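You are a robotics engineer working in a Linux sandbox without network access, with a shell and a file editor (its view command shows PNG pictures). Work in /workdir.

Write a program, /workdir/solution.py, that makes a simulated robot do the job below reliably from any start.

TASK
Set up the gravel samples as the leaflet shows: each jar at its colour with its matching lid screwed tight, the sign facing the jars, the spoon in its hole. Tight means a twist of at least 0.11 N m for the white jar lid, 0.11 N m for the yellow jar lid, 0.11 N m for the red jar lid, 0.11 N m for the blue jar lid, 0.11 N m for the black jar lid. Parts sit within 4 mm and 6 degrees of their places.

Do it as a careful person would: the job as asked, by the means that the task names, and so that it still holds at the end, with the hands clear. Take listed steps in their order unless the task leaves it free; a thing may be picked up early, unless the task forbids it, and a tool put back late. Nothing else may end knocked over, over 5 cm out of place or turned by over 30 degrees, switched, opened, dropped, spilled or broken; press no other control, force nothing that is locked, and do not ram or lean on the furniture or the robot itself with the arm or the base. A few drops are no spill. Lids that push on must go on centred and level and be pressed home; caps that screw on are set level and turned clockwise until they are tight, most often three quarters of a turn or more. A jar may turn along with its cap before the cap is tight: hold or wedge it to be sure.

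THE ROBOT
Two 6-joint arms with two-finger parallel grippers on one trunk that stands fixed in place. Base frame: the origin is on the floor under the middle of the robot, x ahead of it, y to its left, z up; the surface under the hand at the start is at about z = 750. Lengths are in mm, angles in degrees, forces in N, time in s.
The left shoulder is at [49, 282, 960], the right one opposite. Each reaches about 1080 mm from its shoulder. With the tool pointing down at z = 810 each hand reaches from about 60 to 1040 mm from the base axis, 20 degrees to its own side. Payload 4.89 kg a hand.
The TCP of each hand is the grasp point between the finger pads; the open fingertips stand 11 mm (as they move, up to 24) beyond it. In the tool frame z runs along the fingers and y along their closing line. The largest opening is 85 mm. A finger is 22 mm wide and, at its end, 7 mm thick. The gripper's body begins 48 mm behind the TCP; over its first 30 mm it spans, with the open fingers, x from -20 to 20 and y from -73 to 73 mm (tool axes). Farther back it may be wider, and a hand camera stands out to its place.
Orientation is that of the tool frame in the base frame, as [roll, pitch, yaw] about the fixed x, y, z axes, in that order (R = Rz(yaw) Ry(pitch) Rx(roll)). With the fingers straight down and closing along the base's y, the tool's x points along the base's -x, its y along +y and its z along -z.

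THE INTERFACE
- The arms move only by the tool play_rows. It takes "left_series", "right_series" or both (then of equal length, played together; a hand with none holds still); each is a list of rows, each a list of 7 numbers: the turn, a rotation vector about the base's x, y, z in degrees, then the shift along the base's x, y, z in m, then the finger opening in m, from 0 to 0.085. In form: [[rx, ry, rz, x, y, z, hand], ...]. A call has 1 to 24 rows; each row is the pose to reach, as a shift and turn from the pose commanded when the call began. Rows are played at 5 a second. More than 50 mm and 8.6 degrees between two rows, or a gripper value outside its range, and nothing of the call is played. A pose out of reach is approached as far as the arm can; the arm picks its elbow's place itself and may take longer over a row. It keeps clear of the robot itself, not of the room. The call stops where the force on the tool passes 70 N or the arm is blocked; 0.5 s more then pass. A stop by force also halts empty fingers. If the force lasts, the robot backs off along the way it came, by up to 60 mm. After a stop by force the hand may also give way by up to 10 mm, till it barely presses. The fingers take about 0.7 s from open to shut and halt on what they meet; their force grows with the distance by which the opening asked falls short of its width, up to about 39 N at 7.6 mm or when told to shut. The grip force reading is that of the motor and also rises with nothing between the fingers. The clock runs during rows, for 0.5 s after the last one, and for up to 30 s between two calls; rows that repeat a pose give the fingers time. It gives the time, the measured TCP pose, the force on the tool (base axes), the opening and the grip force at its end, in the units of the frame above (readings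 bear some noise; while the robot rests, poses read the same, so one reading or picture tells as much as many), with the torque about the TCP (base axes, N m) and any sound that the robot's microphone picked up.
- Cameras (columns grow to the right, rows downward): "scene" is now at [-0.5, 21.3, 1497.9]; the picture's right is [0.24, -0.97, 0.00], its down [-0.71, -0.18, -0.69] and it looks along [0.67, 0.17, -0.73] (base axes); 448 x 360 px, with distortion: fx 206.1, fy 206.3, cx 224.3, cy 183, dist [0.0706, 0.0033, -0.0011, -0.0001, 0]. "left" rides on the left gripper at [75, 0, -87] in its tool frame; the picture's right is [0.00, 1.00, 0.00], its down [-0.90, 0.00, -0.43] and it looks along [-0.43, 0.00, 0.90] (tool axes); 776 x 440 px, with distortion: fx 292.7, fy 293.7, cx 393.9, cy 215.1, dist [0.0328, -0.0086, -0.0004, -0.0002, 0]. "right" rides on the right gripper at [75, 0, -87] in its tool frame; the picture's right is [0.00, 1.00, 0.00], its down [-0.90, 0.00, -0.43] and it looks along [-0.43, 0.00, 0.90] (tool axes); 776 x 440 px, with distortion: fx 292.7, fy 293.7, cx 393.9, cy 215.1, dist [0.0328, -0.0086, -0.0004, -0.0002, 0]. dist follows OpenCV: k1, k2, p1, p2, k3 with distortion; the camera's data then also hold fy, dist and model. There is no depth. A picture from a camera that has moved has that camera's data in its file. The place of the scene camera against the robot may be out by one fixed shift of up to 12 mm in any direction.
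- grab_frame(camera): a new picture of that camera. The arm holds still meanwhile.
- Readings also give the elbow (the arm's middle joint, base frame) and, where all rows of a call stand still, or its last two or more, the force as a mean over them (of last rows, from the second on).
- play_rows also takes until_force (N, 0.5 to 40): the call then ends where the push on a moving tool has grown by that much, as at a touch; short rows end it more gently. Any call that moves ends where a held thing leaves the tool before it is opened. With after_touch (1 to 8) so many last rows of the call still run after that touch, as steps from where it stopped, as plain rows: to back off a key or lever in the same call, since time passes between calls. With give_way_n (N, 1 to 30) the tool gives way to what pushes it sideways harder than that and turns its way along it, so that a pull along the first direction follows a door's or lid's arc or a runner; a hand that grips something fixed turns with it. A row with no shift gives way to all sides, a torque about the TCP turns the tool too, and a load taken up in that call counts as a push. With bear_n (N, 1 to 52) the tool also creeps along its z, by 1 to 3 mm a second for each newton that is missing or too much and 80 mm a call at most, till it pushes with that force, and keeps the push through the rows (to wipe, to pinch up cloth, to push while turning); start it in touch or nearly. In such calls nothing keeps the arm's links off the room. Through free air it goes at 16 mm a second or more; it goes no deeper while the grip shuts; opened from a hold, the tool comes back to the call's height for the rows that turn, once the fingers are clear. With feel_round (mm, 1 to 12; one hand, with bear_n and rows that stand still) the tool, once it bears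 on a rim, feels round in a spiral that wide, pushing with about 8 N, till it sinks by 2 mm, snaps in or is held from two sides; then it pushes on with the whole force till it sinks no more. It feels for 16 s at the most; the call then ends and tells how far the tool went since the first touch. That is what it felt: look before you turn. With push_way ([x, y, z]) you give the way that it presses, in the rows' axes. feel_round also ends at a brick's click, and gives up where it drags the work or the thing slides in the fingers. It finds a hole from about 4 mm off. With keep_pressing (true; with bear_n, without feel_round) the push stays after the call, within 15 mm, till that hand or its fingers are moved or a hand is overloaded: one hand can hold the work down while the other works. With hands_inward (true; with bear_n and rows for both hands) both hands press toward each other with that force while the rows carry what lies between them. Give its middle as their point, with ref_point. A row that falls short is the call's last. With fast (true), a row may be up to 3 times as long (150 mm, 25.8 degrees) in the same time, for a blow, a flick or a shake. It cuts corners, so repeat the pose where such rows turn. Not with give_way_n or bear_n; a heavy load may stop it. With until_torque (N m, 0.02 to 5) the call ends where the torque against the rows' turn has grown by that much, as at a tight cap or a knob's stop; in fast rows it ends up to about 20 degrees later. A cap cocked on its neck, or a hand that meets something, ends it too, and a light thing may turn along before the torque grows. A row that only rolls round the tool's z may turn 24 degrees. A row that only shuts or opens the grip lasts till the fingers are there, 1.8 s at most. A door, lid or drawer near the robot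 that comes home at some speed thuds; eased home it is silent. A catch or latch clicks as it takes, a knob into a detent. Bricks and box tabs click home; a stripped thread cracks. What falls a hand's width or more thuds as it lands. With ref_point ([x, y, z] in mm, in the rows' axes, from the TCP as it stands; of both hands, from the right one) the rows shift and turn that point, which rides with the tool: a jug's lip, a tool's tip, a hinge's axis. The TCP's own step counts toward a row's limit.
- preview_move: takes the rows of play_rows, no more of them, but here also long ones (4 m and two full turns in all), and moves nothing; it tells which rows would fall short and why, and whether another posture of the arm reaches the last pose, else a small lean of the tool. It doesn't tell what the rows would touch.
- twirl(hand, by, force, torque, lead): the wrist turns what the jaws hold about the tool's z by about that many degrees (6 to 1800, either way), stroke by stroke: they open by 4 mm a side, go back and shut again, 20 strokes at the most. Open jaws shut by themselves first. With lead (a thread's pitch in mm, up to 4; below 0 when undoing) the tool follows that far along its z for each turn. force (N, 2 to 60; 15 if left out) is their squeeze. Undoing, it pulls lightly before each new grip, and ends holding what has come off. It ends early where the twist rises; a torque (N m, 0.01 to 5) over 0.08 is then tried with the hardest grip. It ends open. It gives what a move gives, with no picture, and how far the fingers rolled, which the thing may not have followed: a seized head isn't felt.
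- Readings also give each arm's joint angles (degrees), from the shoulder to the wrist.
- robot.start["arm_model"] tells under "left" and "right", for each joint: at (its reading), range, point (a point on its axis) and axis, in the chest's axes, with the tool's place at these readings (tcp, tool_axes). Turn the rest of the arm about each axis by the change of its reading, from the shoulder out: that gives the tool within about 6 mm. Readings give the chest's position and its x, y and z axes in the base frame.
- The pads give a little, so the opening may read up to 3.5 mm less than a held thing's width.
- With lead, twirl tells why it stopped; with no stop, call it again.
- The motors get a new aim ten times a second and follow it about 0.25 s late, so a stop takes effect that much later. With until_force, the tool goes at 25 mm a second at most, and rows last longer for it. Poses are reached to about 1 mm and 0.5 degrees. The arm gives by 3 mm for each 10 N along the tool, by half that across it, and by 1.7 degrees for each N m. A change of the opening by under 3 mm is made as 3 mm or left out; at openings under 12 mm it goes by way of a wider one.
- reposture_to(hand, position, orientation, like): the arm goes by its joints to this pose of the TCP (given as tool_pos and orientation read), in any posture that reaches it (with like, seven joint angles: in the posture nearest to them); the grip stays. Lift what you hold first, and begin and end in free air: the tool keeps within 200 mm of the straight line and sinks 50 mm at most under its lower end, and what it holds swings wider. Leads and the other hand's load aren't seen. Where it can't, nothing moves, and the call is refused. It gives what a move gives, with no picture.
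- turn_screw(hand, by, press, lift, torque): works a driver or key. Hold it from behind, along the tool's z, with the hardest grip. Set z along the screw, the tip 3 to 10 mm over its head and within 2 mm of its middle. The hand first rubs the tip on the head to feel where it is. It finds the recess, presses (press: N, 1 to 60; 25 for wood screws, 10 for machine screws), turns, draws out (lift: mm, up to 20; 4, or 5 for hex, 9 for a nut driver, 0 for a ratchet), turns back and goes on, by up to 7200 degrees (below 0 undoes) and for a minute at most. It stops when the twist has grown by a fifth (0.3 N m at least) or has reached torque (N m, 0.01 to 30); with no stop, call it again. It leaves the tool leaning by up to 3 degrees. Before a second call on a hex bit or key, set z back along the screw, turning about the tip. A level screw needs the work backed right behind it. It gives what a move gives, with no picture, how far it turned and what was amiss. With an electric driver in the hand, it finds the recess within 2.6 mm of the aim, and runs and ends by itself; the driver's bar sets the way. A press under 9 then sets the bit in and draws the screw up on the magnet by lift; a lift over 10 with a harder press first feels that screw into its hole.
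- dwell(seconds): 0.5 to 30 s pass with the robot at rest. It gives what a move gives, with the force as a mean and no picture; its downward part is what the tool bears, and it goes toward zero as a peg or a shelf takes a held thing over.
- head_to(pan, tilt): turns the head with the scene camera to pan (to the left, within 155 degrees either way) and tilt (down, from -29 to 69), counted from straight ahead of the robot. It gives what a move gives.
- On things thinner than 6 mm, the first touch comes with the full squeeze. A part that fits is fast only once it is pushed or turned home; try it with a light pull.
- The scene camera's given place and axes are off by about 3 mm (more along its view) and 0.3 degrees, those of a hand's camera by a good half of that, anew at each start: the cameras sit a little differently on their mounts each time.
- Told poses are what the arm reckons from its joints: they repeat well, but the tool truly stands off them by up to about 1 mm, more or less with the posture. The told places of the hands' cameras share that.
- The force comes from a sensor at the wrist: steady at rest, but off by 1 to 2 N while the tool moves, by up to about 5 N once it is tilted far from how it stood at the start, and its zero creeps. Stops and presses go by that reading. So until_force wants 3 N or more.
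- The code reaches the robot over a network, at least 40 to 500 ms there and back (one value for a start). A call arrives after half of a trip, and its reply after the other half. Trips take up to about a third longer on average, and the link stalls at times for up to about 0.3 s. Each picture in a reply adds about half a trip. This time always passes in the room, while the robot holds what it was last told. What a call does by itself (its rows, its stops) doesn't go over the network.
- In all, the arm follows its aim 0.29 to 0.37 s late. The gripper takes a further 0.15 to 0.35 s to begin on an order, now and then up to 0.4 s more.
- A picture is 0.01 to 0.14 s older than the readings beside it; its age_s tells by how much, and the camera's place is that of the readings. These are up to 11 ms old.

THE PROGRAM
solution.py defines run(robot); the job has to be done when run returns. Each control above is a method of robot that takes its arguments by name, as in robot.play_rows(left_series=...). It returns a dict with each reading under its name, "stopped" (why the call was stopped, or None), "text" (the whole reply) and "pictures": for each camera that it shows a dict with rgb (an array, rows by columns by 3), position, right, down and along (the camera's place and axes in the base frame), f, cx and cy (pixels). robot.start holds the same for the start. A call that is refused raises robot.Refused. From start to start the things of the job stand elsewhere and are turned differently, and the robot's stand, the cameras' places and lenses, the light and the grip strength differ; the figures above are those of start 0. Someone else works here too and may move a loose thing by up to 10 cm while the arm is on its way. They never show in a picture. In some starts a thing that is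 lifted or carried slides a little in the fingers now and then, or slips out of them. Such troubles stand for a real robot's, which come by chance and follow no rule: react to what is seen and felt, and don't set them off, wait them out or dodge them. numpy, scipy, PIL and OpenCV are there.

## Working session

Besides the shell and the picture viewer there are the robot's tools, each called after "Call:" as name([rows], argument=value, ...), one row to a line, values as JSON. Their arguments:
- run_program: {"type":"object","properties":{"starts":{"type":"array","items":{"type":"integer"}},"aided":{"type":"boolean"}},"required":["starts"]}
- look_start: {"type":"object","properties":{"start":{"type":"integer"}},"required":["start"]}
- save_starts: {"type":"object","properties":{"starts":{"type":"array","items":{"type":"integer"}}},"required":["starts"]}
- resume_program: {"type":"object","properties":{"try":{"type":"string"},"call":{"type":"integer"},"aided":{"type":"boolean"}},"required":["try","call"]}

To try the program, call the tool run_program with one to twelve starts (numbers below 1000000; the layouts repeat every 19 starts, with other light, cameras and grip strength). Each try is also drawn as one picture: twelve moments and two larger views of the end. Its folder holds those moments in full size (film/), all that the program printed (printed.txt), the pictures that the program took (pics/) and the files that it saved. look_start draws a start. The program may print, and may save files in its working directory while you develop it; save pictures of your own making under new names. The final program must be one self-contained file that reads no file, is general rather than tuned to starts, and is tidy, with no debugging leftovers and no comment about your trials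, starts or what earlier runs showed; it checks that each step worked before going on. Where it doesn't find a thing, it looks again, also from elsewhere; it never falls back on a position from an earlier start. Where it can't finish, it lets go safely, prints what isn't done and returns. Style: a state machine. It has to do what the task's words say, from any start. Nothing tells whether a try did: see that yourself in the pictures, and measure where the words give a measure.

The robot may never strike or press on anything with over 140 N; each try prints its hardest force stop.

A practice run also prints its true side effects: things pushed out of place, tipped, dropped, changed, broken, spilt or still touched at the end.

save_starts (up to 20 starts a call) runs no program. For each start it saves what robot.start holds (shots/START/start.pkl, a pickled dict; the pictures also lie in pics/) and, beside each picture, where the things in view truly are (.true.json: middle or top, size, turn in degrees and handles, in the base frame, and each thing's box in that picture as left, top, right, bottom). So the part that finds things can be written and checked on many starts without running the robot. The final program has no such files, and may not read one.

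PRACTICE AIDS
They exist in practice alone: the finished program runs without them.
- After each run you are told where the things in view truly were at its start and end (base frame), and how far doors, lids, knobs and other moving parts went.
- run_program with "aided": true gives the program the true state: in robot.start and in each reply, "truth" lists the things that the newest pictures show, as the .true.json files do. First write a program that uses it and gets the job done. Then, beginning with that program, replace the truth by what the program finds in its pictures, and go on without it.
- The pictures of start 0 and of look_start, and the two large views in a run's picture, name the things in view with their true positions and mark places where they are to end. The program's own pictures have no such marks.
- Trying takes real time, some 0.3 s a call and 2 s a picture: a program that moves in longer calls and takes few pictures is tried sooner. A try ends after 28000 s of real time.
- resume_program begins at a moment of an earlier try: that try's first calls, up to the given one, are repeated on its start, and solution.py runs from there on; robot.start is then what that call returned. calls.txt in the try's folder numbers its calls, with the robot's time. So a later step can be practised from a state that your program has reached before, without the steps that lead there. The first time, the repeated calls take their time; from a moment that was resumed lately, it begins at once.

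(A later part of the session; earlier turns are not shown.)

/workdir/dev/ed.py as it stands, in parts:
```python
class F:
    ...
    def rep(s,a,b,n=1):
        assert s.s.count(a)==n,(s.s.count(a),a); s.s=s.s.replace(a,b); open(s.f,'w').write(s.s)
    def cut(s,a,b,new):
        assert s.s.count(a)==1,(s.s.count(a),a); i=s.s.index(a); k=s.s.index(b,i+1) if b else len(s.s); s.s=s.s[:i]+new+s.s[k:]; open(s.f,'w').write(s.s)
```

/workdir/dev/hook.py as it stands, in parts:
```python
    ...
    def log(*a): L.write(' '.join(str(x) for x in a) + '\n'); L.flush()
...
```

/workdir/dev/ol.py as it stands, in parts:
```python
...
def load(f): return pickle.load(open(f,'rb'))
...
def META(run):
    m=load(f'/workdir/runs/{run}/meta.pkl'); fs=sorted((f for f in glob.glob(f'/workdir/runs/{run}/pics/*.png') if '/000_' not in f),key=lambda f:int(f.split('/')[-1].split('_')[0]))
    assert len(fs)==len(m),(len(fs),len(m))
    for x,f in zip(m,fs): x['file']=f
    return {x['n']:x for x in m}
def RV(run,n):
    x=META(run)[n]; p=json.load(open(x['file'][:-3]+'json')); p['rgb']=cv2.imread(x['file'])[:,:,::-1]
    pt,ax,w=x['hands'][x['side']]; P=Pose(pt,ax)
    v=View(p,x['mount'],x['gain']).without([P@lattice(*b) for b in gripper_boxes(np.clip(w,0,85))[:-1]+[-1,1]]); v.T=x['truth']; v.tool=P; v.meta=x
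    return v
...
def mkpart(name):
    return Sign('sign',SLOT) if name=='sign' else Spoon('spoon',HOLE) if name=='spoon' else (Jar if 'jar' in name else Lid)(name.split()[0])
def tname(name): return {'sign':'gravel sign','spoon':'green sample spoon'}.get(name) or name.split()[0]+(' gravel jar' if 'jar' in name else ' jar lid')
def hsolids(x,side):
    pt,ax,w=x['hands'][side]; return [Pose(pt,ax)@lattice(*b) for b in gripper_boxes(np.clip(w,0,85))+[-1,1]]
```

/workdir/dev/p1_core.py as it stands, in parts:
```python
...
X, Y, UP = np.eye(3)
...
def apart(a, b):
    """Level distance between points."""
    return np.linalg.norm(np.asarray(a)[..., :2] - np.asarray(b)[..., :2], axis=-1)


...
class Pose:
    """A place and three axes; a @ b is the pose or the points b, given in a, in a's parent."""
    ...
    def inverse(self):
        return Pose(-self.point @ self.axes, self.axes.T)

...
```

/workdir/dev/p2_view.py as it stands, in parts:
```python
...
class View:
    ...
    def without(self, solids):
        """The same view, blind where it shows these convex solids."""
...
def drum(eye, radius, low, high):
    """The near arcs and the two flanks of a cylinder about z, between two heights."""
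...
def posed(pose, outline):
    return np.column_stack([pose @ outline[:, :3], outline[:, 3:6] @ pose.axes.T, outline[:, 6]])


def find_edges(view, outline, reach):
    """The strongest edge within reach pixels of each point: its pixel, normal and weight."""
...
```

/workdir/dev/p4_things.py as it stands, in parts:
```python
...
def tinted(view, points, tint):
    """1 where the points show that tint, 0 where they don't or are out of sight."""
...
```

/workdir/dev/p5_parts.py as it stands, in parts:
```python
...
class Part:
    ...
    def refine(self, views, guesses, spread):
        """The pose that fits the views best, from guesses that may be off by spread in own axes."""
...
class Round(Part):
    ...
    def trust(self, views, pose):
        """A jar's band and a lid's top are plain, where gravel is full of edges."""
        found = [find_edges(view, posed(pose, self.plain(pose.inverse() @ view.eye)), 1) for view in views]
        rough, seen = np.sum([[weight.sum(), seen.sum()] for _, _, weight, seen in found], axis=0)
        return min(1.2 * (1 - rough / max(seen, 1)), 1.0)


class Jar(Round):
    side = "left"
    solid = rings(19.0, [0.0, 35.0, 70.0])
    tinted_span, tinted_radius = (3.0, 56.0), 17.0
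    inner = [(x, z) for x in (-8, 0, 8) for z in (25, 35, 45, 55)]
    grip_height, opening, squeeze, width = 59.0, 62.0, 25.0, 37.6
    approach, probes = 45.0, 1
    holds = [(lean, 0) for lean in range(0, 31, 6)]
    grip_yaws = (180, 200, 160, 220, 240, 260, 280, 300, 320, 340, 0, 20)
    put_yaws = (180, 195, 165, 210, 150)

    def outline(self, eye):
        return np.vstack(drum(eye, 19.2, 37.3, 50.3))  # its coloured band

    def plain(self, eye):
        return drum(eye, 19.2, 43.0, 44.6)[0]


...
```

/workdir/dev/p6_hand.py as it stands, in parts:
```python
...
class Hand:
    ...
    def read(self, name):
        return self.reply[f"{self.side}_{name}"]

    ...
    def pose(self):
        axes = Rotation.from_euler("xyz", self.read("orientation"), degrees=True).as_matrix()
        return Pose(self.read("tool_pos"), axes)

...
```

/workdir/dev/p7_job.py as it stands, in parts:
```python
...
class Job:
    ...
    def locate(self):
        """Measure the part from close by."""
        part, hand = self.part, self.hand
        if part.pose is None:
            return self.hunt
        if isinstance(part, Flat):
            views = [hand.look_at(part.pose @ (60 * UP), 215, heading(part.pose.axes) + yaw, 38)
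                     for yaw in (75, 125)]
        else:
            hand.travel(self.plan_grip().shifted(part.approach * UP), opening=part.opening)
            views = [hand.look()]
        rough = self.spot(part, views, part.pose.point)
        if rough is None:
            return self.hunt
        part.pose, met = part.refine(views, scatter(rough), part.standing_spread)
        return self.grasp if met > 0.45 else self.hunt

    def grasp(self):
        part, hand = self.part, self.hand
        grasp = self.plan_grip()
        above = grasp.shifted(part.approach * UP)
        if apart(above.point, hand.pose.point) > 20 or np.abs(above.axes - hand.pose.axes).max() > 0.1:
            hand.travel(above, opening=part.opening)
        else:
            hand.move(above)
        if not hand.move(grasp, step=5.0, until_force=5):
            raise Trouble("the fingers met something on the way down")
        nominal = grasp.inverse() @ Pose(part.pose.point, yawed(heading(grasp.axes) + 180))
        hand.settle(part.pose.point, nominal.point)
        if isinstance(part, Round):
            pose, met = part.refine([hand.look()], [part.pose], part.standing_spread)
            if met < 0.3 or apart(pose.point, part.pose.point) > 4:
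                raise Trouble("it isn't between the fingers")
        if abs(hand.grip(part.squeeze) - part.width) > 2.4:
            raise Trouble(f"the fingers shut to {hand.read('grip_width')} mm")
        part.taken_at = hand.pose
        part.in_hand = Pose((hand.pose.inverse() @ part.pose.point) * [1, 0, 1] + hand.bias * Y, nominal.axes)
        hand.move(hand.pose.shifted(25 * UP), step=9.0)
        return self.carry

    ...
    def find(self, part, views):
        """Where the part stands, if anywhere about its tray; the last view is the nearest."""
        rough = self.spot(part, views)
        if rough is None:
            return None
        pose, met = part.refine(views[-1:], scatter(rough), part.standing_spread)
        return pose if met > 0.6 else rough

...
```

```bash
cd /workdir; cat dev/p3_stand.py dev/p4_things.py dev/p6_hand.py
```

```text
# ---------------------------------------------------------------- seeing the stand

WOOD = np.array([175.0, 138.0, 90.0])
MARKS = np.array([[226, 224, 220], [215, 182, 55], [170, 63, 53], [62, 112, 197], [55, 55, 56]], float)


def stand_markings():
    parts = [arc(at(HOLE, 0.0), X, Y, HOLE_R, np.arange(0, 360, 30))]
    for well in WELLS.values():
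        parts.append(arc(at(well, 0.0), X, Y, WELL_R, np.arange(0, 360, 20)))
        mark = at([well[0], MARK_Y] + MARK_HALF * SQUARE, 0.0)
        parts += [edge(mark[i - 1], mark[i], 4 if i % 2 else 2) for i in range(4)]
    return np.vstack(parts)


STAND_MARKINGS = stand_markings()
STAND_RIM = np.vstack([edge(*at(STAND_HALF * SQUARE[[i - 1, i]], 0.0), 12 if i % 2 else 7)
                       for i in range(4)])
STAND_BORDER = np.vstack([STAND_RIM[:, :2], STAND_HALF * SQUARE])


def stand_pose(frame):
    return Pose(at(frame, STAND_Z), yawed(frame[2]))


def stand_shape(frame, eye):
    """The wells and marks on the stand's top, and its outer edges against the table."""
    pose = stand_pose(frame)
    rim = posed(pose, STAND_RIM)
    rim[np.cross(rim[:, 3:6], eye - rim[:, :3])[:, 2] < 0, 2] = TABLE_Z
    rim[:, 6] = np.abs(np.cross(rim[:, 3:6], eye - rim[:, :3])[:, 2] + 40) > 40
    return np.vstack([posed(pose, STAND_MARKINGS), rim])


def stand_pattern(xy):
    """The colours of the stand's top at places in its own frame."""
    image = np.tile(WOOD, xy.shape[:-1] + (1,))
    image[(np.abs(xy - SLOT) < SLOT_HALF).all(-1) | (apart(xy, HOLE) < HOLE_R)] *= 0.3
    for well, mark in zip(WELLS.values(), MARKS):
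        image[apart(xy, well) < WELL_R] *= 0.5
        image[(np.abs(xy - [well[0], MARK_Y]) < MARK_HALF).all(-1)] = mark
    return np.float32(image)


def search_stand(view, centre, half, step=4.0):
    """The stand's rough frame in an area, by its pattern at every turn."""
    area = grid(centre, half, step)
    top = view.colours(at(area, STAND_Z)) * view.sees(at(area, STAND_Z))[..., None]
    top += np.float32(np.indices(area.shape[:2]).sum(0) % 2 * 16)[..., None]  # no flat patches
    patch = grid([0, 0], 132.0, step)
    best = (-1.0, None)
    for yaw in range(-180, 180, 5):
        xy = local(np.array([0.0, 0.0, yaw]), patch)
        mask = np.uint8((np.abs(xy) < STAND_HALF - 1).all(-1))
        pattern = cv2.GaussianBlur(stand_pattern(xy), (0, 0), 0.7)
        score = np.nan_to_num(cv2.matchTemplate(top, pattern, cv2.TM_CCOEFF_NORMED, mask=mask))
        i, j = np.add(np.unravel_index(score.argmax(), score.shape), len(patch) // 2)
        if score.max() > best[0]:
            best = (score.max(), np.array([*area[i, j], yaw]))
    return best[1]


def fit_stand(view, guess):
    return fit([view], stand_shape, guess, [10.0, 10.0, 5.0], (6, 3, 2))


def calibrate(views, frames):
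    """The camera's mount error that makes several views of the standing stand agree."""
    spread = np.array([2.0, 2.0, 3.0, 0.25, 0.25, 0.25])
    play = np.array([0.2, 0.2, 0.2, 0.03, 0.03, 0.03])
    found = [find_edges(v, stand_shape(f, v.eye), 4) for v, f in zip(views, frames)]

    def residuals(q):
        errors = [q[:6] / spread]
        for view, edges, own in zip(views, found, q[9:].reshape(-1, 6)):
            view.remount(q[:6] + own)
            errors += [soften(misfit(view, stand_shape(q[6:9], view.eye), edges)), own / play]
        return np.concatenate(errors)

    q = np.concatenate([np.zeros(6), frames[-1], np.zeros(6 * len(views))])
    q = least_squares(residuals, q, x_scale="jac", max_nfev=20).x
    found = [find_edges(v, stand_shape(q[6:9], v.eye), 2) for v in views]
    q = least_squares(residuals, q, x_scale="jac", max_nfev=8).x
    for view in views:
        view.remount(q[:6])
    return q[:6], q[6:9]


def white_balance(view, frame):
    """The gain that gives the stand's wood its known colour."""
    xy = grid([0, 0], STAND_HALF - 4, 3.0)
    points = place(frame, xy[(stand_pattern(xy) == WOOD).all(-1)], STAND_Z)
    return WOOD / np.median(view.colours(points[view.sees(points)]), axis=0)


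# ---------------------------------------------------------------- seeing the other things

# Ranges of log(red / green), log(blue / green) and log(green) in a balanced picture.
TINTS = {
    "white": ((-0.09, 0.11), (-0.135, 0.08), (4.55, 9.0)),
    "yellow": ((-0.03, 0.20), (-9.0, -0.19), (4.3, 9.0)),
    "red": ((0.25, 9.0), (-0.27, 0.05), (3.6, 5.2)),
    "blue": ((-9.0, -0.08), (0.14, 9.0), (3.6, 9.0)),
    "black": ((-0.10, 0.07), (-0.07, 0.09), (0.0, 4.76)),
    "tray": ((-0.33, -0.10), (-0.22, -0.02), (4.2, 9.0)),
    "table": ((0.02, 0.32), (-0.24, 0.04), (0.0, 4.6)),
    "spoon": ((-0.28, -0.08), (-0.45, -0.21), (4.0, 9.0)),
    "fish": ((0.33, 9.0), (-9.0, -0.62), (4.0, 9.0)),
    "board": ((-9.0, -0.15), (0.0, 9.0), (3.6, 9.0)),
}


def tinted(view, points, tint):
    """1 where the points show that tint, 0 where they don't or are out of sight."""
    r, g, b = np.moveaxis(np.log(view.colours(points) + 10.0), -1, 0)
    match = view.sees(points)
    for value, (low, high) in zip((r - g, b - g, g), TINTS[tint]):
        match = match & (value > low) & (value < high)
    return np.float32(match)


def averaged(image, kernel):
    return cv2.filter2D(image, -1, np.float32(kernel) / kernel.sum(), borderType=cv2.BORDER_CONSTANT)


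def search_spot(view, tint, heights, radius, area):
    """How well an upright round thing of that tint stands out at each place of an area."""
    step = area[1, 0, 0] - area[0, 0, 0]
    patch = grid([0, 0], step * np.ceil((radius + 20) / step), step)
    r = apart(patch, [0, 0])
    ring = (r > radius + 10) & (r < radius + 20)
    layers = [cv2.blur(tinted(view, at(area, z), tint), (3, 3)) for z in np.linspace(*heights, 3)]
    solid = np.min(layers, axis=0)
    around = [averaged(solid, ring & (patch @ yawed(a)[:2, 0] > 0.7 * r)) for a in range(0, 360, 45)]
    return averaged(solid, r < radius) - 0.5 * np.max(around, axis=0) - 0.7 * np.mean(around, axis=0)


def search_figure(view, tint, inner, outer, feet):
    """How well a figure of that tint, given by points in and round it, stands at each foot."""
    inner, outer = (tinted(view, feet[..., None, :] + points, tint).mean(-1) for points in (inner, outer))
    return inner - outer


def find_tray(view, centre, step=5.0):
    """The frame of the tray nearest the centre, and how sure it is."""
    area = grid(centre, 420.0, step)
    green = tinted(view, at(area, RIM_Z), "tray")
    patch = grid([0, 0], 185.0, step)
    best = (-9.0, None)
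    for yaw in range(-135, -45, 5):
        gap = outside(np.array([0.0, 0.0, yaw]), TRAY_HALF, patch)
        score = averaged(green, gap < 0) - averaged(green, (gap > 3) & (gap < 20))
        score = score * (score > 0.35) - apart(area, centre) / 1500
        if score.max() > best[0]:
            best = (score.max(), [*area.reshape(-1, 2)[score.argmax()], yaw])

    def shape(frame, eye):
        rim = place(frame, TRAY_HALF * SQUARE, RIM_Z)
        return np.vstack([edge(rim[i - 1], rim[i], 14)[1:-1] for i in range(4)])

    return fit([view], shape, best[1], [10.0, 10.0, 5.0], (6, 4, 2))


def find_table_edge(view, behind):
    """A frame on the table's front edge, with its x onto the table, and how sure it is."""
    ys = np.arange(-200.0, 201.0, 10.0)
    xs = np.arange(-400.0, 0.0, 2.0)
    best = (-1.0, None)
    for yaw in np.arange(-20.0, 21.0, 2.0):
        frame = np.array([*behind[:2], yaw])
        points = place(frame, np.stack(np.meshgrid(xs, ys, indexing="ij"), -1), TABLE_Z)
        seen = view.sees(points)
        share = (2 * tinted(view, points, "table") - seen).mean(1)
        rise = np.correlate(share, np.repeat([-1.0, 1.0], 6), "same")
        score = rise - 0.5 * np.cumsum(np.maximum(share, 0))
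        if score.max() > best[0]:
            best = (score.max(), [*place(frame, [xs[score.argmax()], 0.0], 0)[:2], yaw])
    if best[1] is None:
        return None, 0.0
    return fit([view], lambda q, eye: edge(*place(q, [[0, ys[0]], [0, ys[-1]]], TABLE_Z), len(ys)),
               best[1], [10.0, 0.1, 3.0])


# ---------------------------------------------------------------- the hands

GIRTHS = np.tile([100, 100, 85, 65, 60, 60, 40], 10)  # the room that a skeleton's points need


class Trouble(Exception):
    """A step didn't work out."""


class Hand:
    """One arm with its gripper and camera."""

    def __init__(self, robot, side):
        self.robot, self.side, self.reply = robot, side, robot.start
        self.sign = 1.0 if side == "left" else -1.0
        self.opening = min(self.read("grip_width"), 85.0)
        self.mount, self.gain = np.zeros(6), np.ones(3)
        self.bias = 0.0  # how far along y its camera sees the middle between the fingers
        self.other = None
        model = robot.start["arm_model"][side]
        chest = Pose(robot.start["chest position"], np.transpose(robot.start["chest axes"]))
        joints, across = np.array(model["point"]), np.array(model["axis"][1])
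        along = np.array(model["tool_axes"][2])
        self.base = chest @ joints[0]
        self.length = (model["tcp"] - joints[5]) @ along
        wrist = model["tcp"] - self.length * along
        self.offset = (wrist - joints[0]) @ across
        links = np.diff([*joints[[1, 3, 4]], wrist], axis=0)
        self.upper, self.fore, self.wrist = np.linalg.norm(np.cross(links, across), axis=1)

    def read(self, name):
        return self.reply[f"{self.side}_{name}"]

    @property
    def laden(self):
        return self.read("grip_width") > self.opening + 1.4

    @property
    def pose(self):
        axes = Rotation.from_euler("xyz", self.read("orientation"), degrees=True).as_matrix()
        return Pose(self.read("tool_pos"), axes)

    def bearing(self, pose):
        """The way that the arm points when the tool has that pose, and the wrist from the base."""
        wrist = pose.point - self.length * pose.axes[:, 2] - self.base
        aside = np.arcsin(np.clip(self.offset / apart(wrist, [0, 0]), -1, 1))
        return np.degrees(np.arctan2(wrist[..., 1], wrist[..., 0]) - aside), wrist

    def stretch(self, pose):
        """How far out and up from the base the forearm ends when the tool has that pose."""
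        angle, wrist = self.bearing(pose)
        c, s, z = np.cos(np.radians(angle)), np.sin(np.radians(angle)), pose.axes[:, 2]
        lean = np.arctan2(z[0] * c + z[1] * s, -z[2])
        return (wrist[..., 0] * c + wrist[..., 1] * s - self.wrist * np.cos(lean),
                wrist[..., 2] - self.wrist * np.sin(lean))

    def slack(self, pose):
        """How much farther the arm could stretch in that pose."""
        return self.upper + self.fore - np.hypot(*self.stretch(pose))

    def skeleton(self, pose):
        """Points along the arm, from the shoulder to the camera, when the tool has that pose."""
        (angle, wrist), (out, up) = self.bearing(pose), self.stretch(pose)
        reach = np.hypot(out, up)
        bend = np.clip((self.upper ** 2 + reach ** 2 - self.fore ** 2) / (2 * self.upper * reach), -1, 1)
        elbow = turn(-np.degrees(np.arctan2(up, out) + np.arccos(bend)) * Y) @ X * self.upper
        end, aside = np.array([out, 0.0, up]), self.offset * Y
        joints = np.array([aside, elbow + aside, elbow, end, end + aside]) @ yawed(angle).T + self.base
        joints = np.vstack([joints, wrist + self.base, pose.point, pose @ CAMERA])
        return np.linspace(joints[:-1], joints[1:], 10).reshape(-1, 3)

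    def gap(self, poses, other_pose):
        """The least spare room between this arm in any of the poses and the other arm."""
        other = self.other.skeleton(other_pose)
        return min((cdist(self.skeleton(p), other) - GIRTHS - GIRTHS[:, None]).min() for p in poses)

    def roll(self, pose):
        """The last joint's angle in that pose."""
        return wrap(heading(pose.axes) - self.bearing(pose)[0])

    def within_reach(self, pose, slack=10):
        while self.slack(pose) < slack and apart(pose.point, self.base) > 500:
            pose = pose.shifted(3.0 * unit(at(self.base - pose.point, 0.0)))
        return pose

    def play(self, rows, strict=True, **options):
        """Play rows of turn, shift and opening. Tells whether they ran to their end."""
        series = [[float(v) for v in (*spin, *np.divide(shift, 1000), opening / 1000)]
                  for spin, shift, opening in rows]
        self.reply = self.robot.play_rows(**{f"{self.side}_series": series}, **options)
        self.opening = rows[-1][2]
        if self.reply["stopped"] and strict and not options:
            raise Trouble(f"the {self.side} hand was stopped: {self.reply['stopped']}")
        return not self.reply["stopped"]

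    def between(self, a, b, step):
        """Poses from a to b that keep the last joint within its range."""
        swing = self.bearing(b)[0] + self.roll(b) - self.bearing(a)[0] - self.roll(a)
        lean = rotvec(yawed(-swing) @ b.axes @ a.axes.T)
        count = max(np.linalg.norm(b.point - a.point) / step, np.linalg.norm(lean + swing * UP) / 8)
        return [Pose(a.point + f * (b.point - a.point), yawed(f * swing) @ turn(f * lean) @ a.axes)
                for f in np.linspace(0, 1, int(count) + 2)[1:]]

    def move(self, *goals, opening=None, step=45.0, **options):
        """Go through the goals. With until_force, tells whether the way was free."""
        opening = self.opening if opening is None else opening
        path = [self.pose]
        for goal in goals:
            path += self.between(path[-1], goal, step) + ([] if options else [goal])
        for first in range(0, len(path) - 1, 22):
            start = path[first]
            rows = [(rotvec(p.axes @ start.axes.T), p.point - start.point, opening)
                    for p in path[first + 1:first + 23]]
            if not self.play(rows, **options):
                return False
        miss = self.pose.inverse() @ path[-1]
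        if np.linalg.norm(miss.point) > 6 or np.linalg.norm(rotvec(miss.axes)) > 3:
            raise Trouble(f"the {self.side} hand falls short of its aim")
        return True

    def way_to(self, goal, over=TRAVEL_Z):
        """Up, across and down to the goal."""
        low = [pose for pose in (self.pose, goal) if pose.point[2] < over - 3]
        return [*(self.within_reach(pose.at_height(over), 2) for pose in low), goal]

    def travel(self, goal, over=TRAVEL_Z, **options):
        """Go to the goal; an idle other hand makes way first."""
        if self.gap(self.between(self.pose, goal, 60.0), self.other.pose) < 5 and not self.other.laden:
            self.other.park()
        self.move(*self.way_to(goal, over), **options)

    def rise(self, by):
        """Straight up, and nearer to the robot where the arm can't reach that high."""
        self.move(*(self.within_reach(self.pose.shifted(part * by * UP), 2) for part in (0.5, 1)), step=20.0)

    def nudge(self, shift):
        self.play([(np.zeros(3), shift, self.opening)] * 2, strict=False)

    def settle(self, aim, tip=(0.0, 0.0, 0.0)):
        """Bring a point of the tool frame level over the aim, by what the joints read."""
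        for _ in range(3):
            error = at(aim - self.pose @ tip, 0.0)
            if np.linalg.norm(error) > 0.5:
                self.nudge(0.8 * error)

    def grip(self, opening):
        """Drive the fingers to an opening. Gives the width at which they come to rest."""
        self.play([(np.zeros(3), np.zeros(3), opening)] * 3)
        return self.read("grip_width")

    def feel_in(self):
        """Feel round on a rim till the held part sinks in."""
        self.play([(np.zeros(3), np.zeros(3), self.opening)] * 3, bear_n=8, feel_round=4)

    def twist(self, angle, press, **options):
        """Turn clockwise while pressing down. Gives the torque at the end."""
        angles = [0.0, 0.0, *np.linspace(0, angle, 15)]
        self.play([(-a * UP, np.zeros(3), self.opening) for a in angles], bear_n=press, **options)
        return self.read("moment")[2]

    def unload(self, keep=0.0):
        """Rise till the hand presses down with no more than keep."""
        press = self.read("force")[2] - keep
        if press > 2:
            self.nudge(GIVE * min(press, 70.0) * UP)

    def solids(self):
        boxes = gripper_boxes(np.clip(self.read("grip_width"), 0, 85)) + [-1, 1]
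        return [self.pose @ lattice(*box) for box in boxes]

    def look(self):
        picture = self.robot.grab_frame(camera=self.side)["pictures"][self.side]
        return View(picture, self.mount, self.gain).without(self.solids()[:-1])

    def vantage(self, point, distance, yaw, lean):
        """A pose from which the camera has the point at that distance, well clear of the fingers."""
        axes = tool(yaw, lean)
        pose = Pose(point - distance * tool(yaw, lean + 15)[:, 2] - axes @ CAMERA, axes)
        return self.within_reach(pose.at_height(max(pose.point[2], TRAVEL_Z)))

    def look_at(self, point, distance, yaw, lean=0.0):
        self.travel(self.vantage(point, distance, yaw, lean), opening=85.0)
        return self.look()

    def park(self):
        self.move(*self.way_to(Pose(at(self.base + 480 * X, TRAVEL_Z + 85), tool(0))), opening=85.0)
```

```bash
cd /workdir; cat dev/t29.py; echo ------; cat dev/ol.py; echo -----; cat dev/hook.py; echo ----; cat dev/mk.py; cat dev/ed.py; ls runs | tail -15
```

```text
exec(open('dev/ol.py').read())
import collections,sys
def variants(p,v,po):
    o=posed(po,p.plain(po.inverse()@v.eye)); _,_,w,seen=find_edges(v,o,1); tr=tinted(v,o[:,:3],'tray')*seen
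    mid=np.tile(np.abs(np.arange(13)-6)<=4,2)
    f=lambda bad,m,k=1.2: min(k*(1-(bad*m).sum()/max((seen*m).sum(),1)),1)
    c=np.log(v.colours(o[:,:3])+10); c=c-c.mean(1,keepdims=True); odd=(np.linalg.norm(c-np.median(c[mid],0),axis=1)>0.13)*seen
    sh=p.shows([v],po)
    return np.array([f(w,1),f(np.maximum(w,tr),1),f(np.maximum(w,tr),mid,1.1),f(np.maximum(np.maximum(w,tr),odd),mid,1.1),f(np.maximum(w,tr),mid,1.1)*min(.6+sh,1)])
out=[]
for r in sorted(glob.glob('runs/02[028]_start*'))[int(sys.argv[1])::2]:
    r=r[5:]
    for n,x in META(r).items():
        if x['part'] and x['part'].endswith('jar') and x['state'] in ('locate','hunt') and 'yellow' not in x['part']:
            p=mkpart(x['part']); p.trust=lambda *a:1.; v=RV(r,n); t=v.T[tname(x['part'])]
            g=Pose(at(t['centre'],TRAY_Z))
            if x['state']=='locate' and apart(v.tool.point,g.point)>20: continue
            F=[p.refine([v],[s],p.standing_spread) for s in scatter(g.shifted([1,1,0]))]
            S=np.array([m*variants(p,v,po) for po,m in F]); d=np.array([apart(po.point,g.point) for po,m in F])
            out.append((r,n,x['state'],p.colour,S[d<4].max(0,initial=0),S[d>=4].max(0,initial=0)))
pickle.dump(out,open(f'/tmp/t29_{sys.argv[1]}.pkl','wb'))
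------
# offline helpers
import pickle, glob, time, json
for _f in sorted(glob.glob('/workdir/dev/p[0-9]_*.py')): exec(compile(open(_f).read(), _f, 'exec'))
np.set_printoptions(precision=2, suppress=True, linewidth=200)
def load(f): return pickle.load(open(f,'rb'))
def getview(f, hand, mount=np.zeros(6), gain=np.ones(3)):
    n=f.split('/')[-1]; op=62 if n.startswith('jar_') else 58 if n.startswith('lid_') else 50 if n.startswith(('sign1','spoon1')) else 85
    p=load(f); v=View(p,mount,gain); Rt=v.told@np.array([[0, 1, 0], [-0.902, 0, -0.431], [-0.431, 0, 0.902]]); P=Pose(p['position']-Rt@CAMERA,Rt); v.tool=P
    v=v.without([P@lattice(*b) for b in gripper_boxes(p.get('opening',op))[:-1]+[-1,1]]); v.T={t['name']:t for t in p['truth'] or []}; return v
def draw(v, outline, k=3, half=(110,90), reach=3):
    im=cv2.resize(np.clip(v.rgb[:,:,::-1],0,255).astype(np.uint8),None,fx=k,fy=k,interpolation=cv2.INTER_CUBIC)
    px,n,w,seen=find_edges(v,outline,reach); uv=v.project(outline[:,:3])
    for a,b,ww,s in zip(uv,px,w,seen):
        if s:
            cv2.circle(im,tuple(int(x) for x in (a+.5)*k),1,(0,255,255),-1)
            if ww>0: cv2.circle(im,tuple(int(x) for x in (b+.5)*k),1,(255,0,255),-1)
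    c=(uv.min(0)+uv.max(0))/2*k
    return np.ascontiguousarray(cv2.getRectSubPix(im,(2*half[0]*k,2*half[1]*k),(float(np.clip(c[0],0,im.shape[1]-1)),float(np.clip(c[1],0,im.shape[0]-1))))[::-1,::-1])
def sheet(ims,cols,name='a'):
    ims=list(ims)
    while len(ims)%cols: ims.append(ims[0]*0)
    cv2.imwrite(f'/workdir/pics/{name}.png',np.vstack([np.hstack(ims[i:i+cols]) for i in range(0,len(ims),cols)]))
def truth0(s):
    T={}
    for f in sorted(glob.glob(f'/workdir/shots/{s%19}/pics/*.true.json')):
        j=json.load(open(f)); j=j if isinstance(j,list) else j.get('things',j)
        for t in j: T[t['name']]=t
    T.setdefault('jar tray',T['red gravel jar']); T.setdefault('lid tray',dict(centre=(np.array(T['red jar lid']['centre'])+T['blue jar lid']['centre'])/2,yaw=T['red jar lid']['yaw']))
    return T
_cal={}
def V(s,n):
    h='left' if n.startswith(('surveyL','calleft','gap','jar')) else 'right'
    R=f'/workdir/runs/009_start{s}/'
    if (s,h) not in _cal:
        m,fr=load('/workdir/dev/cal.pkl')[s,h]
        _cal[s,h]=m,fr,np.mean([white_balance(getview(R+f'cal{h}{k}.pkl',h,m),fr) for k in range(5)],0)
    m,fr,g=_cal[s,h]; v=getview(R+n+'.pkl',h,m,g); v.stand=fr; return v
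SS=(1,3,4,8,11,12)
import functools
@functools.lru_cache(None)
def META(run):
    m=load(f'/workdir/runs/{run}/meta.pkl'); fs=sorted((f for f in glob.glob(f'/workdir/runs/{run}/pics/*.png') if '/000_' not in f),key=lambda f:int(f.split('/')[-1].split('_')[0]))
    assert len(fs)==len(m),(len(fs),len(m))
    for x,f in zip(m,fs): x['file']=f
    return {x['n']:x for x in m}
def RV(run,n):
    x=META(run)[n]; p=json.load(open(x['file'][:-3]+'json')); p['rgb']=cv2.imread(x['file'])[:,:,::-1]
    pt,ax,w=x['hands'][x['side']]; P=Pose(pt,ax)
    v=View(p,x['mount'],x['gain']).without([P@lattice(*b) for b in gripper_boxes(np.clip(w,0,85))[:-1]+[-1,1]]); v.T=x['truth']; v.tool=P; v.meta=x
    return v
def raw(run,ns,cols=2,k=1):
    sheet([cv2.resize(cv2.imread(META(run)[n]['file'])[::-1,::-1],None,fx=k,fy=k,interpolation=cv2.INTER_AREA) for n in ns],cols)
def mkpart(name):
    return Sign('sign',SLOT) if name=='sign' else Spoon('spoon',HOLE) if name=='spoon' else (Jar if 'jar' in name else Lid)(name.split()[0])
def tname(name): return {'sign':'gravel sign','spoon':'green sample spoon'}.get(name) or name.split()[0]+(' gravel jar' if 'jar' in name else ' jar lid')
def hsolids(x,side):
    pt,ax,w=x['hands'][side]; return [Pose(pt,ax)@lattice(*b) for b in gripper_boxes(np.clip(w,0,85))+[-1,1]]
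-----

# ================= dev hook (never in the final file)
import pickle as _pk, time as _tm, traceback as _tb, sys as _sys
np.set_printoptions(precision=1, suppress=True, linewidth=250)
_run = run
def run(robot):
    global fit
    L = open('log.txt', 'w'); meta = []; T = {}; S = dict(n=0, t=0, job=None)
    def log(*a): L.write(' '.join(str(x) for x in a) + '\n'); L.flush()
    def tname(p): return {'Jar': f'{p.colour} gravel jar', 'Lid': f'{p.colour} jar lid', 'Sign': 'gravel sign', 'Spoon': 'green sample spoon'}[type(p).__name__]
    def note(r):
        for t in r.get('truth') or []:
            t.setdefault('tilt', 0); t.setdefault('yaw', 0); o = T.get(t['name']); T[t['name']] = t; j = S['job']
            mine = j and j.part and tname(j.part) == t['name']
            if o and not mine and (np.abs(np.subtract(o['centre'], t['centre'])).max() > 2.5 or abs(o['tilt'] - t['tilt']) > 5):
                log('   MOVED', t['name'], o['centre'], '->', t['centre'], o['yaw'], '->', t['yaw'], 'tilt', t['tilt'])
    note(robot.start); globals().update(_T=T, _log=log)
    class R:
        start = robot.start; Refused = robot.Refused
        def __getattr__(s, k):
            def call(**kw):
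                S['n'] += 1; r = getattr(robot, k)(**kw); S['t'] = r.get('time', S['t']); note(r)
                if k == 'play_rows':
                    h = 'left' if 'left_series' in kw else 'right'; rows = kw[h + '_series']; a = np.array
                    txt = [x for x in r['text'].split('\n') if not x.startswith(('left_', 'right_', 'time', 'chest', 'head', 'left joints allow', 'right joints allow'))]
                    log(f"  {S['n']} t{r['time']} {h[0]} {len(rows)}r", a(rows[-1]) * [1, 1, 1, 1e3, 1e3, 1e3, 1e3], {k: v for k, v in kw.items() if 'series' not in k} or '', '>', a(r[h + '_tool_pos']), a(r[h + '_orientation']),
                        'F', a(r[h + '_force']), 'M', r[h + '_moment'], 'w', r[h + '_grip_width'], r[h + '_finger_force'], ' '.join(txt)[:260].replace('the force on the tool changed by as much as was asked', 'TOUCH'))
                return r
            return call
    look = Hand.look
    def look2(h):
        v = look(h); j = S['job']
        meta.append(dict(n=S['n'], side=h.side, mount=h.mount, gain=h.gain, state=S.get('state'), part=j.part and j.part.name, truth=dict(T), stand=j.stand, trays=dict(j.trays), table=j.table,
                         placed=[p.name for p in j.parts if p.placed], hands={k: (x.pose.point, x.pose.axes, x.read('grip_width')) for k, x in j.hands.items()},
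                         in_hand=j.part and j.part.in_hand and (j.part.in_hand.point, j.part.in_hand.axes)))
        _pk.dump(meta, open('meta.pkl', 'wb')); log(f"  {S['n']} look {h.side}")
        return v
    Hand.look = look2
    refine = Part.refine
    def refine2(p, views, guesses, spread):
        po, met = refine(p, views, guesses, spread); t = T.get(tname(p)); c = po @ [0, 0, p.solid[:, 2].max() / 2]; d = guesses[0].inverse() @ po
        log('   FIT', p.name, len(guesses), 'met %.2f' % met, c, 'd', d.point, rotvec(d.axes), *(('err', c - t['centre'], 'tilt', t['tilt']) if t else ()))
        return po, met
    Part.refine = refine2
    fit0 = fit
    def fit(views, shape, guess, *a):
        q, met = fit0(views, shape, guess, *a); t = T.get('wooden sample stand')
        if shape is stand_shape: log('   STAND met %.2f' % met, q, *(('err', q - [*t['centre'][:2], t['yaw']]) if t else ()))
        return q, met
    def wrapst(name):
        f = getattr(Job, name)
        def g(j):
            S['state'] = name; t0 = _tm.process_time(); log(f"== {name} {j.part.name if j.part else ''} call {S['n']} t{S['t']}")
            snap = dict(parts=[{k: ((v.point, v.axes) if isinstance(v, Pose) else v) for k, v in p.__dict__.items()} for p in j.parts], part=j.part and j.parts.index(j.part), state=name,
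                        job={k: v for k, v in j.__dict__.items() if k in ('stand', 'table', 'trays', 'tries')}, hands={k: dict(mount=h.mount, gain=h.gain, opening=h.opening) for k, h in j.hands.items()})
            S.setdefault('snaps', {}).setdefault(S['n'], _pk.dumps(snap)); _pk.dump(S['snaps'], open('snaps.pkl', 'wb'))
            try: return f(j)
            except Exception as e: log('!! ', type(e).__name__, e); raise
        g.__name__ = name; setattr(Job, name, g)
    for name in _STATES:
        if hasattr(Job, name): wrapst(name)
    S['job'] = j = Job(R())
    if _RESUME:
        snap = _pk.loads(_RESUME); j.__dict__.update(snap['job']); S['n'] = _CALL
        for p, d in zip(j.parts, snap['parts']): p.__dict__.update({k: (Pose(*v) if k in ('pose', 'in_hand', 'taken_at') and v else v) for k, v in d.items()})
        for k, d in snap['hands'].items(): j.hands[k].__dict__.update(d)
        j.part = None if snap['part'] is None else j.parts[snap['part']]
        def first():
            del j.survey
            return _FIRST(j, log) or getattr(j, snap['state'])
        j.survey = first
    try: j.run()
    except Exception: print(_tb.format_exc()[-300:]); log(_tb.format_exc())
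    log('END', {k: (t['centre'], t['yaw'], t['tilt']) for k, t in T.items()})
    print('t', S['t'], 'calls', S['n'], 'cpu', round(_tm.process_time()))
_STATES = 'survey arrange gauge choose hunt locate grasp carry align insert screw release check steady inspect recover finish rescue'.split()
_RESUME = None
_FIRST = lambda j, log: None
----
import sys,glob,pickle
# mk.py [final | run call [extra.py]]
s=''.join(open(f).read() for f in sorted(glob.glob('/workdir/dev/p[0-9]_*.py')))
a=sys.argv[1:]
if a[:1]!=['final']:
    s+=open('/workdir/dev/hook.py').read()
    if a and not a[0].endswith('.py'):
        s+=f"_CALL={a[1]}\n_RESUME={pickle.load(open(f'/workdir/runs/{a[0]}/snaps.pkl','rb'))[int(a[1])]!r}\n"; a=a[2:]
    for f in a: s+=open(f).read()
compile(s,'s','exec'); open('/workdir/solution.py','w').write(s); print(len(s.splitlines()),'lines')
class F:
    def __init__(s,n):
        import glob; s.f=glob.glob(f'/workdir/dev/{n}*.py')[0]; s.s=open(s.f).read()
    def rep(s,a,b,n=1):
        assert s.s.count(a)==n,(s.s.count(a),a); s.s=s.s.replace(a,b); open(s.f,'w').write(s.s)
    def cut(s,a,b,new):
        assert s.s.count(a)==1,(s.s.count(a),a); i=s.s.index(a); k=s.s.index(b,i+1) if b else len(s.s); s.s=s.s[:i]+new+s.s[k:]; open(s.f,'w').write(s.s)
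027_start29
027_start31
027_start35
028_start38
028_start39
028_start40
028_start41
028_start42
028_start43
028_start44
028_start45
028_start46
028_start47
028_start48
028_start49
```

```bash
cd /workdir; python3 - <<'E'
exec(open('dev/ed.py').read())
f=F('p5')
f.cut('''        """A jar's band and a lid's top are plain, where gravel is full of edges."""''','''

class Jar(Round):''','''        """A jar's band and a lid's top are plain, unlike gravel, and no tray shows through them."""
        odd = total = 0
        for view in views:
            plain = posed(pose, self.plain(pose.inverse() @ view.eye))
            _, _, weight, seen = find_edges(view, plain, 1)
            odd += np.maximum(weight, seen * tinted(view, plain[:, :3], "tray")).sum()
            total += seen.sum()
        return min(1.1 * (1 - odd / max(total, 1)), 1.0)
''')
f.rep('''        return drum(eye, 19.2, 43.0, 44.6)[0]
''','''        return np.vstack([line[2:-2] for line in np.split(drum(eye, 19.2, 43.0, 44.6)[0], 2)])
''')
f=F('p7')
f.rep("return self.grasp if met > 0.45 else self.hunt","return self.grasp if met > part.sure - 0.22 - 0.02 * part.tries else self.hunt")
f.rep("if met < 0.3 or apart(pose.point, part.pose.point) > 4:","if met < 0.5 - 0.02 * part.tries or apart(pose.point, part.pose.point) > 4:")
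f.rep("return pose if met > 0.6 else rough","return pose if met > part.sure - 0.1 else rough")
E
sed -n 60,80p dev/p5_parts.py; cat dev/t21.py; cat dev/t27.py
```

```text
    def __init__(self, colour):
        super().__init__(f"{colour} {type(self).__name__.lower()}", WELLS[colour])
        self.colour = self.tint = colour

    def search(self, view, area, yaw):
        return search_spot(view, self.tint, np.add(self.tinted_span, TRAY_Z), self.tinted_radius, area)

    def trust(self, views, pose):
        """A jar's band and a lid's top are plain, unlike gravel, and no tray shows through them."""
        odd = total = 0
        for view in views:
            plain = posed(pose, self.plain(pose.inverse() @ view.eye))
            _, _, weight, seen = find_edges(view, plain, 1)
            odd += np.maximum(weight, seen * tinted(view, plain[:, :3], "tray")).sum()
            total += seen.sum()
        return min(1.1 * (1 - odd / max(total, 1)), 1.0)


class Jar(Round):
    side = "left"
exec(open('dev/ol.py').read())
# slide search from the nominal hold and from holds that are too high
import sys
for run in sys.argv[1:]:
    M=META(run); ns=[n for n in M if M[n]['state']=='align']
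    for a,b in zip(ns[::2],ns[1::2]):
        x=M[a]; own=RV(run,a); oth=RV(run,b).without(hsolids(x,x['side'])); p=mkpart(x['part'])
        if 'spoon' not in x['part']: continue
        p.in_hand=1
        t=oth.T[tname(x['part'])]; out=[]
        for d in (0,10,21):
            ih=own.tool.inverse()@(own.tool@Pose(*x['in_hand'])).shifted(d*UP); t0=time.time()
            po,met=p.refine([own,oth],[own.tool@ih],p.held_spread); m0=met
            if met<p.sure:
                s,sm=p.refine([own,oth],slips(own.tool,ih),p.held_spread)
                if sm>met+0.15: po,met=s,sm
            e=(po@(p.solid[:,2].max()/2*UP))[2]-t['centre'][2]
            out.append('%4.0f%s %.2f/%.2f %.0fs|'%(e,'!' if abs(e)>2.5 else ' ',m0,met,time.time()-t0))
        print(run[4:],x['part'][:5],*out)
exec(open('dev/ol.py').read())
import re,sys
rows=[]
for r in sorted(glob.glob('runs/02[028]_start*')):
    r=r[5:]; L=open(f'runs/{r}/log.txt').read().split('\n')
    for i,l in enumerate(L):
        if l.startswith('== locate') and (' jar' in l or ' lid' in l):
            for k in L[i+1:i+6]:
                if k.startswith('=='): break
                m=re.search(r'FIT (\w+) (\w+) 37 met ([\d.]+) .* d \[(.*?)\] .* err \[(.*?)\]',k)
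                if m: rows.append((r,m[1],m[2],float(m[3]),np.hypot(*np.array(m[4].split(),float)[:2]),np.hypot(*np.array(m[5].split(),float)[:2])))
for kind in ('jar','lid'):
    for c in COLOURS:
        a=np.array([x[3:] for x in rows if x[1]==c and x[2]==kind]); print(kind,c,len(a),'met',np.sort(a[:,0])[:5],'rough',np.sort(a[:,1])[-4:],'med %.1f'%np.median(a[:,1]),'err',np.sort(a[:,2])[-3:])
v=RV('028_start40',74); p=mkpart('blue jar'); t=Pose(at(v.T['blue gravel jar']['centre'],TRAY_Z),yawed(-94))
ims=[]
for g in (t,Pose([746.2,167.9,TRAY_Z],t.axes)):
    po,met=p.refine([v],[g],p.standing_spread); print(po.point,met,p.trust([v],po),p.shows([v],po)); ims.append(draw(v,posed(po,p.outline(po.inverse()@v.eye)),4,(70,70)))
sheet(ims,2)
```

```bash
cd /workdir; cat > dev/t30.py <<'E'
exec(open('dev/ol.py').read())
import collections,sys
def old(p,views,pose):
    pl=(lambda eye: drum(eye,19.2,43.,44.6)[0]) if isinstance(p,Jar) else p.plain
    found=[find_edges(v,posed(pose,pl(pose.inverse()@v.eye)),1) for v in views]
    rough,seen=np.sum([[w.sum(),s.sum()] for _,_,w,s in found],axis=0); return min(1.2*(1-rough/max(seen,1)),1)
out=[]
for r in sorted(glob.glob('runs/02[028]_start*'))[int(sys.argv[1])::2]:
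    r=r[5:]; M=META(r); ns=list(M); skip=None
    for i,n in enumerate(ns):
        x=M[n]
        if n==skip or not x['part'] or x['part'] in('sign','spoon') or x['state'] not in ('locate','grasp','align','check'): continue
        p=mkpart(x['part']); v=RV(r,n); t=v.T[tname(x['part'])]; H=p.solid[:,2].max()/2
        g=Pose(np.array(t['centre'])-H*UP); oside='left' if x['side']=='right' else 'right'
        views=[v]; sp=p.standing_spread
        if x['state']=='align':
            if i+1>=len(ns) or M[ns[i+1]]['state']!='align': continue
            skip=ns[i+1]; views=[v,RV(r,skip).without(hsolids(x,x['side']))]; sp=p.held_spread; g=Pose(np.array(views[1].T[tname(x['part'])]['centre'])-H*UP)
        if x['state']=='check': views=[v.without(hsolids(x,oside))]; sp=(1,1,4,0,0,0)
        if x['state'] in('check','align'):
            S=[Pose(np.array(v.T[tname(q)]['centre'])-mkpart(q).solid[:,2].max()/2*UP)@mkpart(q).solid for q in x['placed'] if q not in('sign','spoon')]
            views=[w.without([s for s in S if apart(s.mean(0),g.point)>30 and apart(s.mean(0),w.eye)<apart(g.point,w.eye)]) for w in views]
        tr=p.trust; p.trust=lambda *a:1.
        po,m=p.refine(views,[g],sp)
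        out.append((r,n,x['state'],x['part'],m*old(p,views,po),m*tr(views,po)))
pickle.dump(out,open(f'/tmp/t30_{sys.argv[1]}.pkl','wb'))
E
(OMP_NUM_THREADS=1 python3 dev/t30.py 0 & OMP_NUM_THREADS=1 python3 dev/t30.py 1; wait) 2>&1 | tail -5
python3 - <<'E'
import pickle,numpy as np
np.set_printoptions(precision=2,suppress=True,linewidth=200)
o=pickle.load(open('/tmp/t30_0.pkl','rb'))+pickle.load(open('/tmp/t30_1.pkl','rb'))
for st in ('locate','grasp','align','check'):
    for k in ('jar','lid'):
        s=[x for x in o if x[2]==st and k in x[3]]; a=np.array([x[4:] for x in s])
        print(st,k,len(a),'old',np.sort(a[:,0])[:6],'new',np.sort(a[:,1])[:6],'med',np.median(a,0),'<.8',(a<.8).mean(0), [s[i][:2]+s[i][3:4] for i in np.argsort(a[:,1])[:2]])
E
```

```text
locate jar 192 old [0.   0.   0.26 0.41 0.57 0.58] new [0.   0.   0.24 0.41 0.68 0.71] med [0.78 0.88] <.8 [0.63 0.27] [('028_start38', 122, 'white jar'), ('022_start27', 146, 'white jar')]
locate lid 185 old [0.24 0.25 0.8  0.82 0.82 0.82] new [0.11 0.24 0.8  0.8  0.82 0.82] med [0.92 0.92] <.8 [0.01 0.02] [('020_start25', 223, 'blue lid'), ('028_start46', 282, 'black lid')]
grasp jar 182 old [0.   0.66 0.72 0.72 0.75 0.76] new [0.   0.69 0.69 0.74 0.75 0.78] med [0.88 0.91] <.8 [0.1  0.05] [('022_start30', 128, 'white jar'), ('028_start45', 130, 'white jar')]
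grasp lid 180 old [0.73 0.75 0.76 0.76 0.76 0.76] new [0.73 0.75 0.76 0.76 0.76 0.76] med [0.88 0.88] <.8 [0.09 0.11] [('028_start41', 275, 'black lid'), ('020_start16', 278, 'black lid')]
align jar 180 old [0.15 0.28 0.32 0.37 0.54 0.59] new [0.15 0.23 0.28 0.34 0.51 0.59] med [0.88 0.87] <.8 [0.25 0.27] [('028_start42', 57, 'black jar'), ('028_start46', 76, 'black jar')]
align lid 180 old [0.49 0.51 0.51 0.56 0.59 0.6 ] new [0.47 0.47 0.49 0.52 0.55 0.55] med [0.79 0.78] <.8 [0.52 0.59] [('028_start48', 144, 'white lid'), ('020_start22', 176, 'white lid')]
check jar 194 old [0.   0.   0.   0.   0.05 0.05] new [0.   0.05 0.05 0.1  0.1  0.1 ] med [0.71 0.82] <.8 [0.75 0.43] [('028_start49', 114, 'yellow jar'), ('022_start34', 143, 'white jar')]
check lid 180 old [0.8  0.8  0.82 0.82 0.82 0.84] new [0.8  0.8  0.82 0.82 0.82 0.83] med [0.95 0.95] <.8 [0. 0.] [('028_start45', 310, 'black lid'), ('022_start35', 306, 'black lid')]
```

```bash
cd /workdir; python3 - <<'E'
import pickle,numpy as np,re
o=pickle.load(open('/tmp/t30_0.pkl','rb'))+pickle.load(open('/tmp/t30_1.pkl','rb'))
for x in sorted(o,key=lambda x:(x[2],x[5])):
    if x[5]<0.46:
        L=open(f'runs/{x[0]}/log.txt').read().split('\n'); i=next(i for i,l in enumerate(L) if l.startswith(f'  {x[1]} look'))
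        f=[l for l in L[i:i+8] if 'FIT' in l][:1]
        print(*x[:4],'%.2f %.2f'%x[4:],re.sub(r'\s+',' ',f[0])[:130] if f else '')
E
```

```text
028_start42 57 align black jar 0.15 0.15  FIT black jar 1 met 1.00 [762.3 -0.1 881.8] d [ 1.2 -0.6 0.7] [ 0. 0. -0.] err [ 1.3 -2.1 0.8] tilt 0
028_start46 76 align black jar 0.28 0.23  FIT black jar 1 met 0.83 [661. 40. 881.2] d [-0.1 0.5 0.2] [-0. -0. -0.] err [-1. -2. 0.2] tilt 1
020_start22 77 align black jar 0.32 0.28  FIT black jar 1 met 0.79 [ 710.2 -116. 881.5] d [-0.3 1.3 0.3] [-0. -0. -0.] err [-0.8 -2. 0.5] tilt 0
028_start42 113 align yellow jar 0.37 0.34  FIT yellow jar 1 met 0.96 [761.1 143. 881.4] d [ 0.2 -0.4 0.1] [ 0. -0. 0.] err [ 1.1 -2. 0.4] tilt 1
028_start49 114 check yellow jar 0.00 0.00  FIT yellow jar 2 met 0.12 [823. 87.5 800.7] d [0. 0.2 7.7] [-0. 0. 0.] err [-1. -1.5 7.7] tilt 0
022_start34 143 check white jar 0.05 0.05  FIT white jar 2 met 0.00 [845. 108.6 792.6] d [ 0. -0. -0.4] [0. 0. 0.] err [ 0. 1.6 -0.4] tilt 0
028_start49 94 check red jar 0.05 0.05  FIT red jar 2 met 0.10 [785.7 57.2 791. ] d [ 0. -0. -2.] [ 0. 0. -0.] err [-1.3 -0.8 -2. ] tilt 0
022_start30 99 check red jar 0.10 0.10  FIT red jar 2 met 0.10 [787. 59.4 790.9] d [ 0. -0.1 -2.1] [ 0. 0. -0.] err [ 0. 0.4 -2.1] tilt 0
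028_start44 130 check white jar 0.06 0.10  FIT white jar 2 met 0.14 [865.7 44.3 793.2] d [-0. -0.1 0.2] [ 0. -0. -0.] err [0.7 2.3 0.2] tilt 0
028_start49 133 check white jar 0.10 0.10  FIT white jar 2 met 0.20 [860.1 118.1 790.9] d [ 0. -0.1 -2.1] [ 0. 0. -0.] err [-0.9 0.1 -2.1] tilt 0
022_start30 151 check white jar 0.00 0.15  FIT white jar 2 met 0.22 [861.4 119.9 798.5] d [0. 0.3 5.5] [-0. 0. 0.] err [-0.6 0.9 5.5] tilt 0
022_start34 96 check red jar 0.00 0.15  FIT red jar 2 met 0.09 [772.2 46.7 796.4] d [-0. -0.2 3.4] [ 0. -0. -0.] err [0.2 1.7 3.4] tilt 0
020_start25 106 check yellow jar 0.09 0.15  FIT yellow jar 2 met 0.24 [832.2 10.5 801.8] d [0. 0.4 8.8] [-0. 0. -0.] err [2.2 0.5 8.8] tilt 0
028_start44 69 check blue jar 0.00 0.20  FIT blue jar 2 met 0.60 [761.8 -54.6 799.7] d [-0. -0.1 6.7] [ 0. -0. -0.] err [0.8 1.4 6.7] tilt 0
028_start44 109 check yellow jar 0.31 0.25  FIT yellow jar 2 met 0.36 [831.2 11. 799.3] d [-0. 0.1 6.3] [-0. -0. 0.] err [1.2 1. 6.3] tilt 0
022_start34 115 check yellow jar 0.25 0.25  FIT yellow jar 2 met 0.15 [808.7 77.1 800.3] d [-0. 0.1 7.3] [-0. -0. 0.] err [-0.3 1.1 7.3] tilt 0
022_start30 119 check yellow jar 0.22 0.30  FIT yellow jar 2 met 0.18 [824.5 89.6 800.4] d [-0. 0.2 7.4] [-0. -0. 0.] err [0.5 0.6 7.4] tilt 0
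020_start25 128 check white jar 0.21 0.35  FIT white jar 2 met 0.18 [867.7 42.9 793.1] d [-0. -0. 0.1] [ 0. -0. -0.] err [ 2.7 -0.1 0.1] tilt 0
020_start21 131 check white jar 0.37 0.41  FIT white jar 2 met 0.36 [668.6 47.5 792.6] d [-0.2 -0.1 -0.4] [ 0. -0. -0.] err [ 1.6 0.5 -0.4] tilt 0
028_start40 159 check white jar 0.37 0.45  FIT white jar 2 met 0.43 [666.9 46.9 792.4] d [-0.4 -0.2 -0.6] [ 0. -0. -0.] err [ 0.9 -0.1 -0.6] tilt 0
022_start30 128 grasp white jar 0.00 0.00  FIT white jar 1 met 0.21 [900.5 230.7 789. ] d [ 0.9 -1.6 0. ] [0. 0. 0.] err [ 15.5 -59.3 -0. ] tilt 0
028_start38 122 locate white jar 0.00 0.00  FIT white jar 37 met 0.47 [734.5 336.7 789. ] d [-1.5 -9.9 -0. ] [-0. -0. -0.] err [-0.5 0.7 -0. ] tilt 0
022_start27 146 locate white jar 0.00 0.00  FIT white jar 37 met 0.51 [845. 419.5 789. ] d [ 1.2 -4.3 -0. ] [ 0. -0. -0.] err [ 5. -3.5 -0. ] tilt 0
020_start25 223 locate blue lid 0.25 0.11 
028_start46 282 locate black lid 0.24 0.24  FIT black lid 37 met 0.86 [ 698. -137.9 760.8] d [0.8 0.7 0. ] [-0. 0. -0.] err [-0. 0.1 -0.2] tilt 0
020_start25 115 locate white jar 0.26 0.24  FIT white jar 37 met 0.74 [837.8 177.9 789. ] d [-1.5 0.8 -0. ] [-0. -0. 0.] err [-0.2 1.9 -0. ] tilt 0
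022_start34 121 locate white jar 0.41 0.41  FIT white jar 37 met 0.42 [748.6 276.3 789. ] d [ 1.2 1.6 -0. ] [-0. 0. 0.] err [ 0.6 -3.7 -0. ] tilt 0
```

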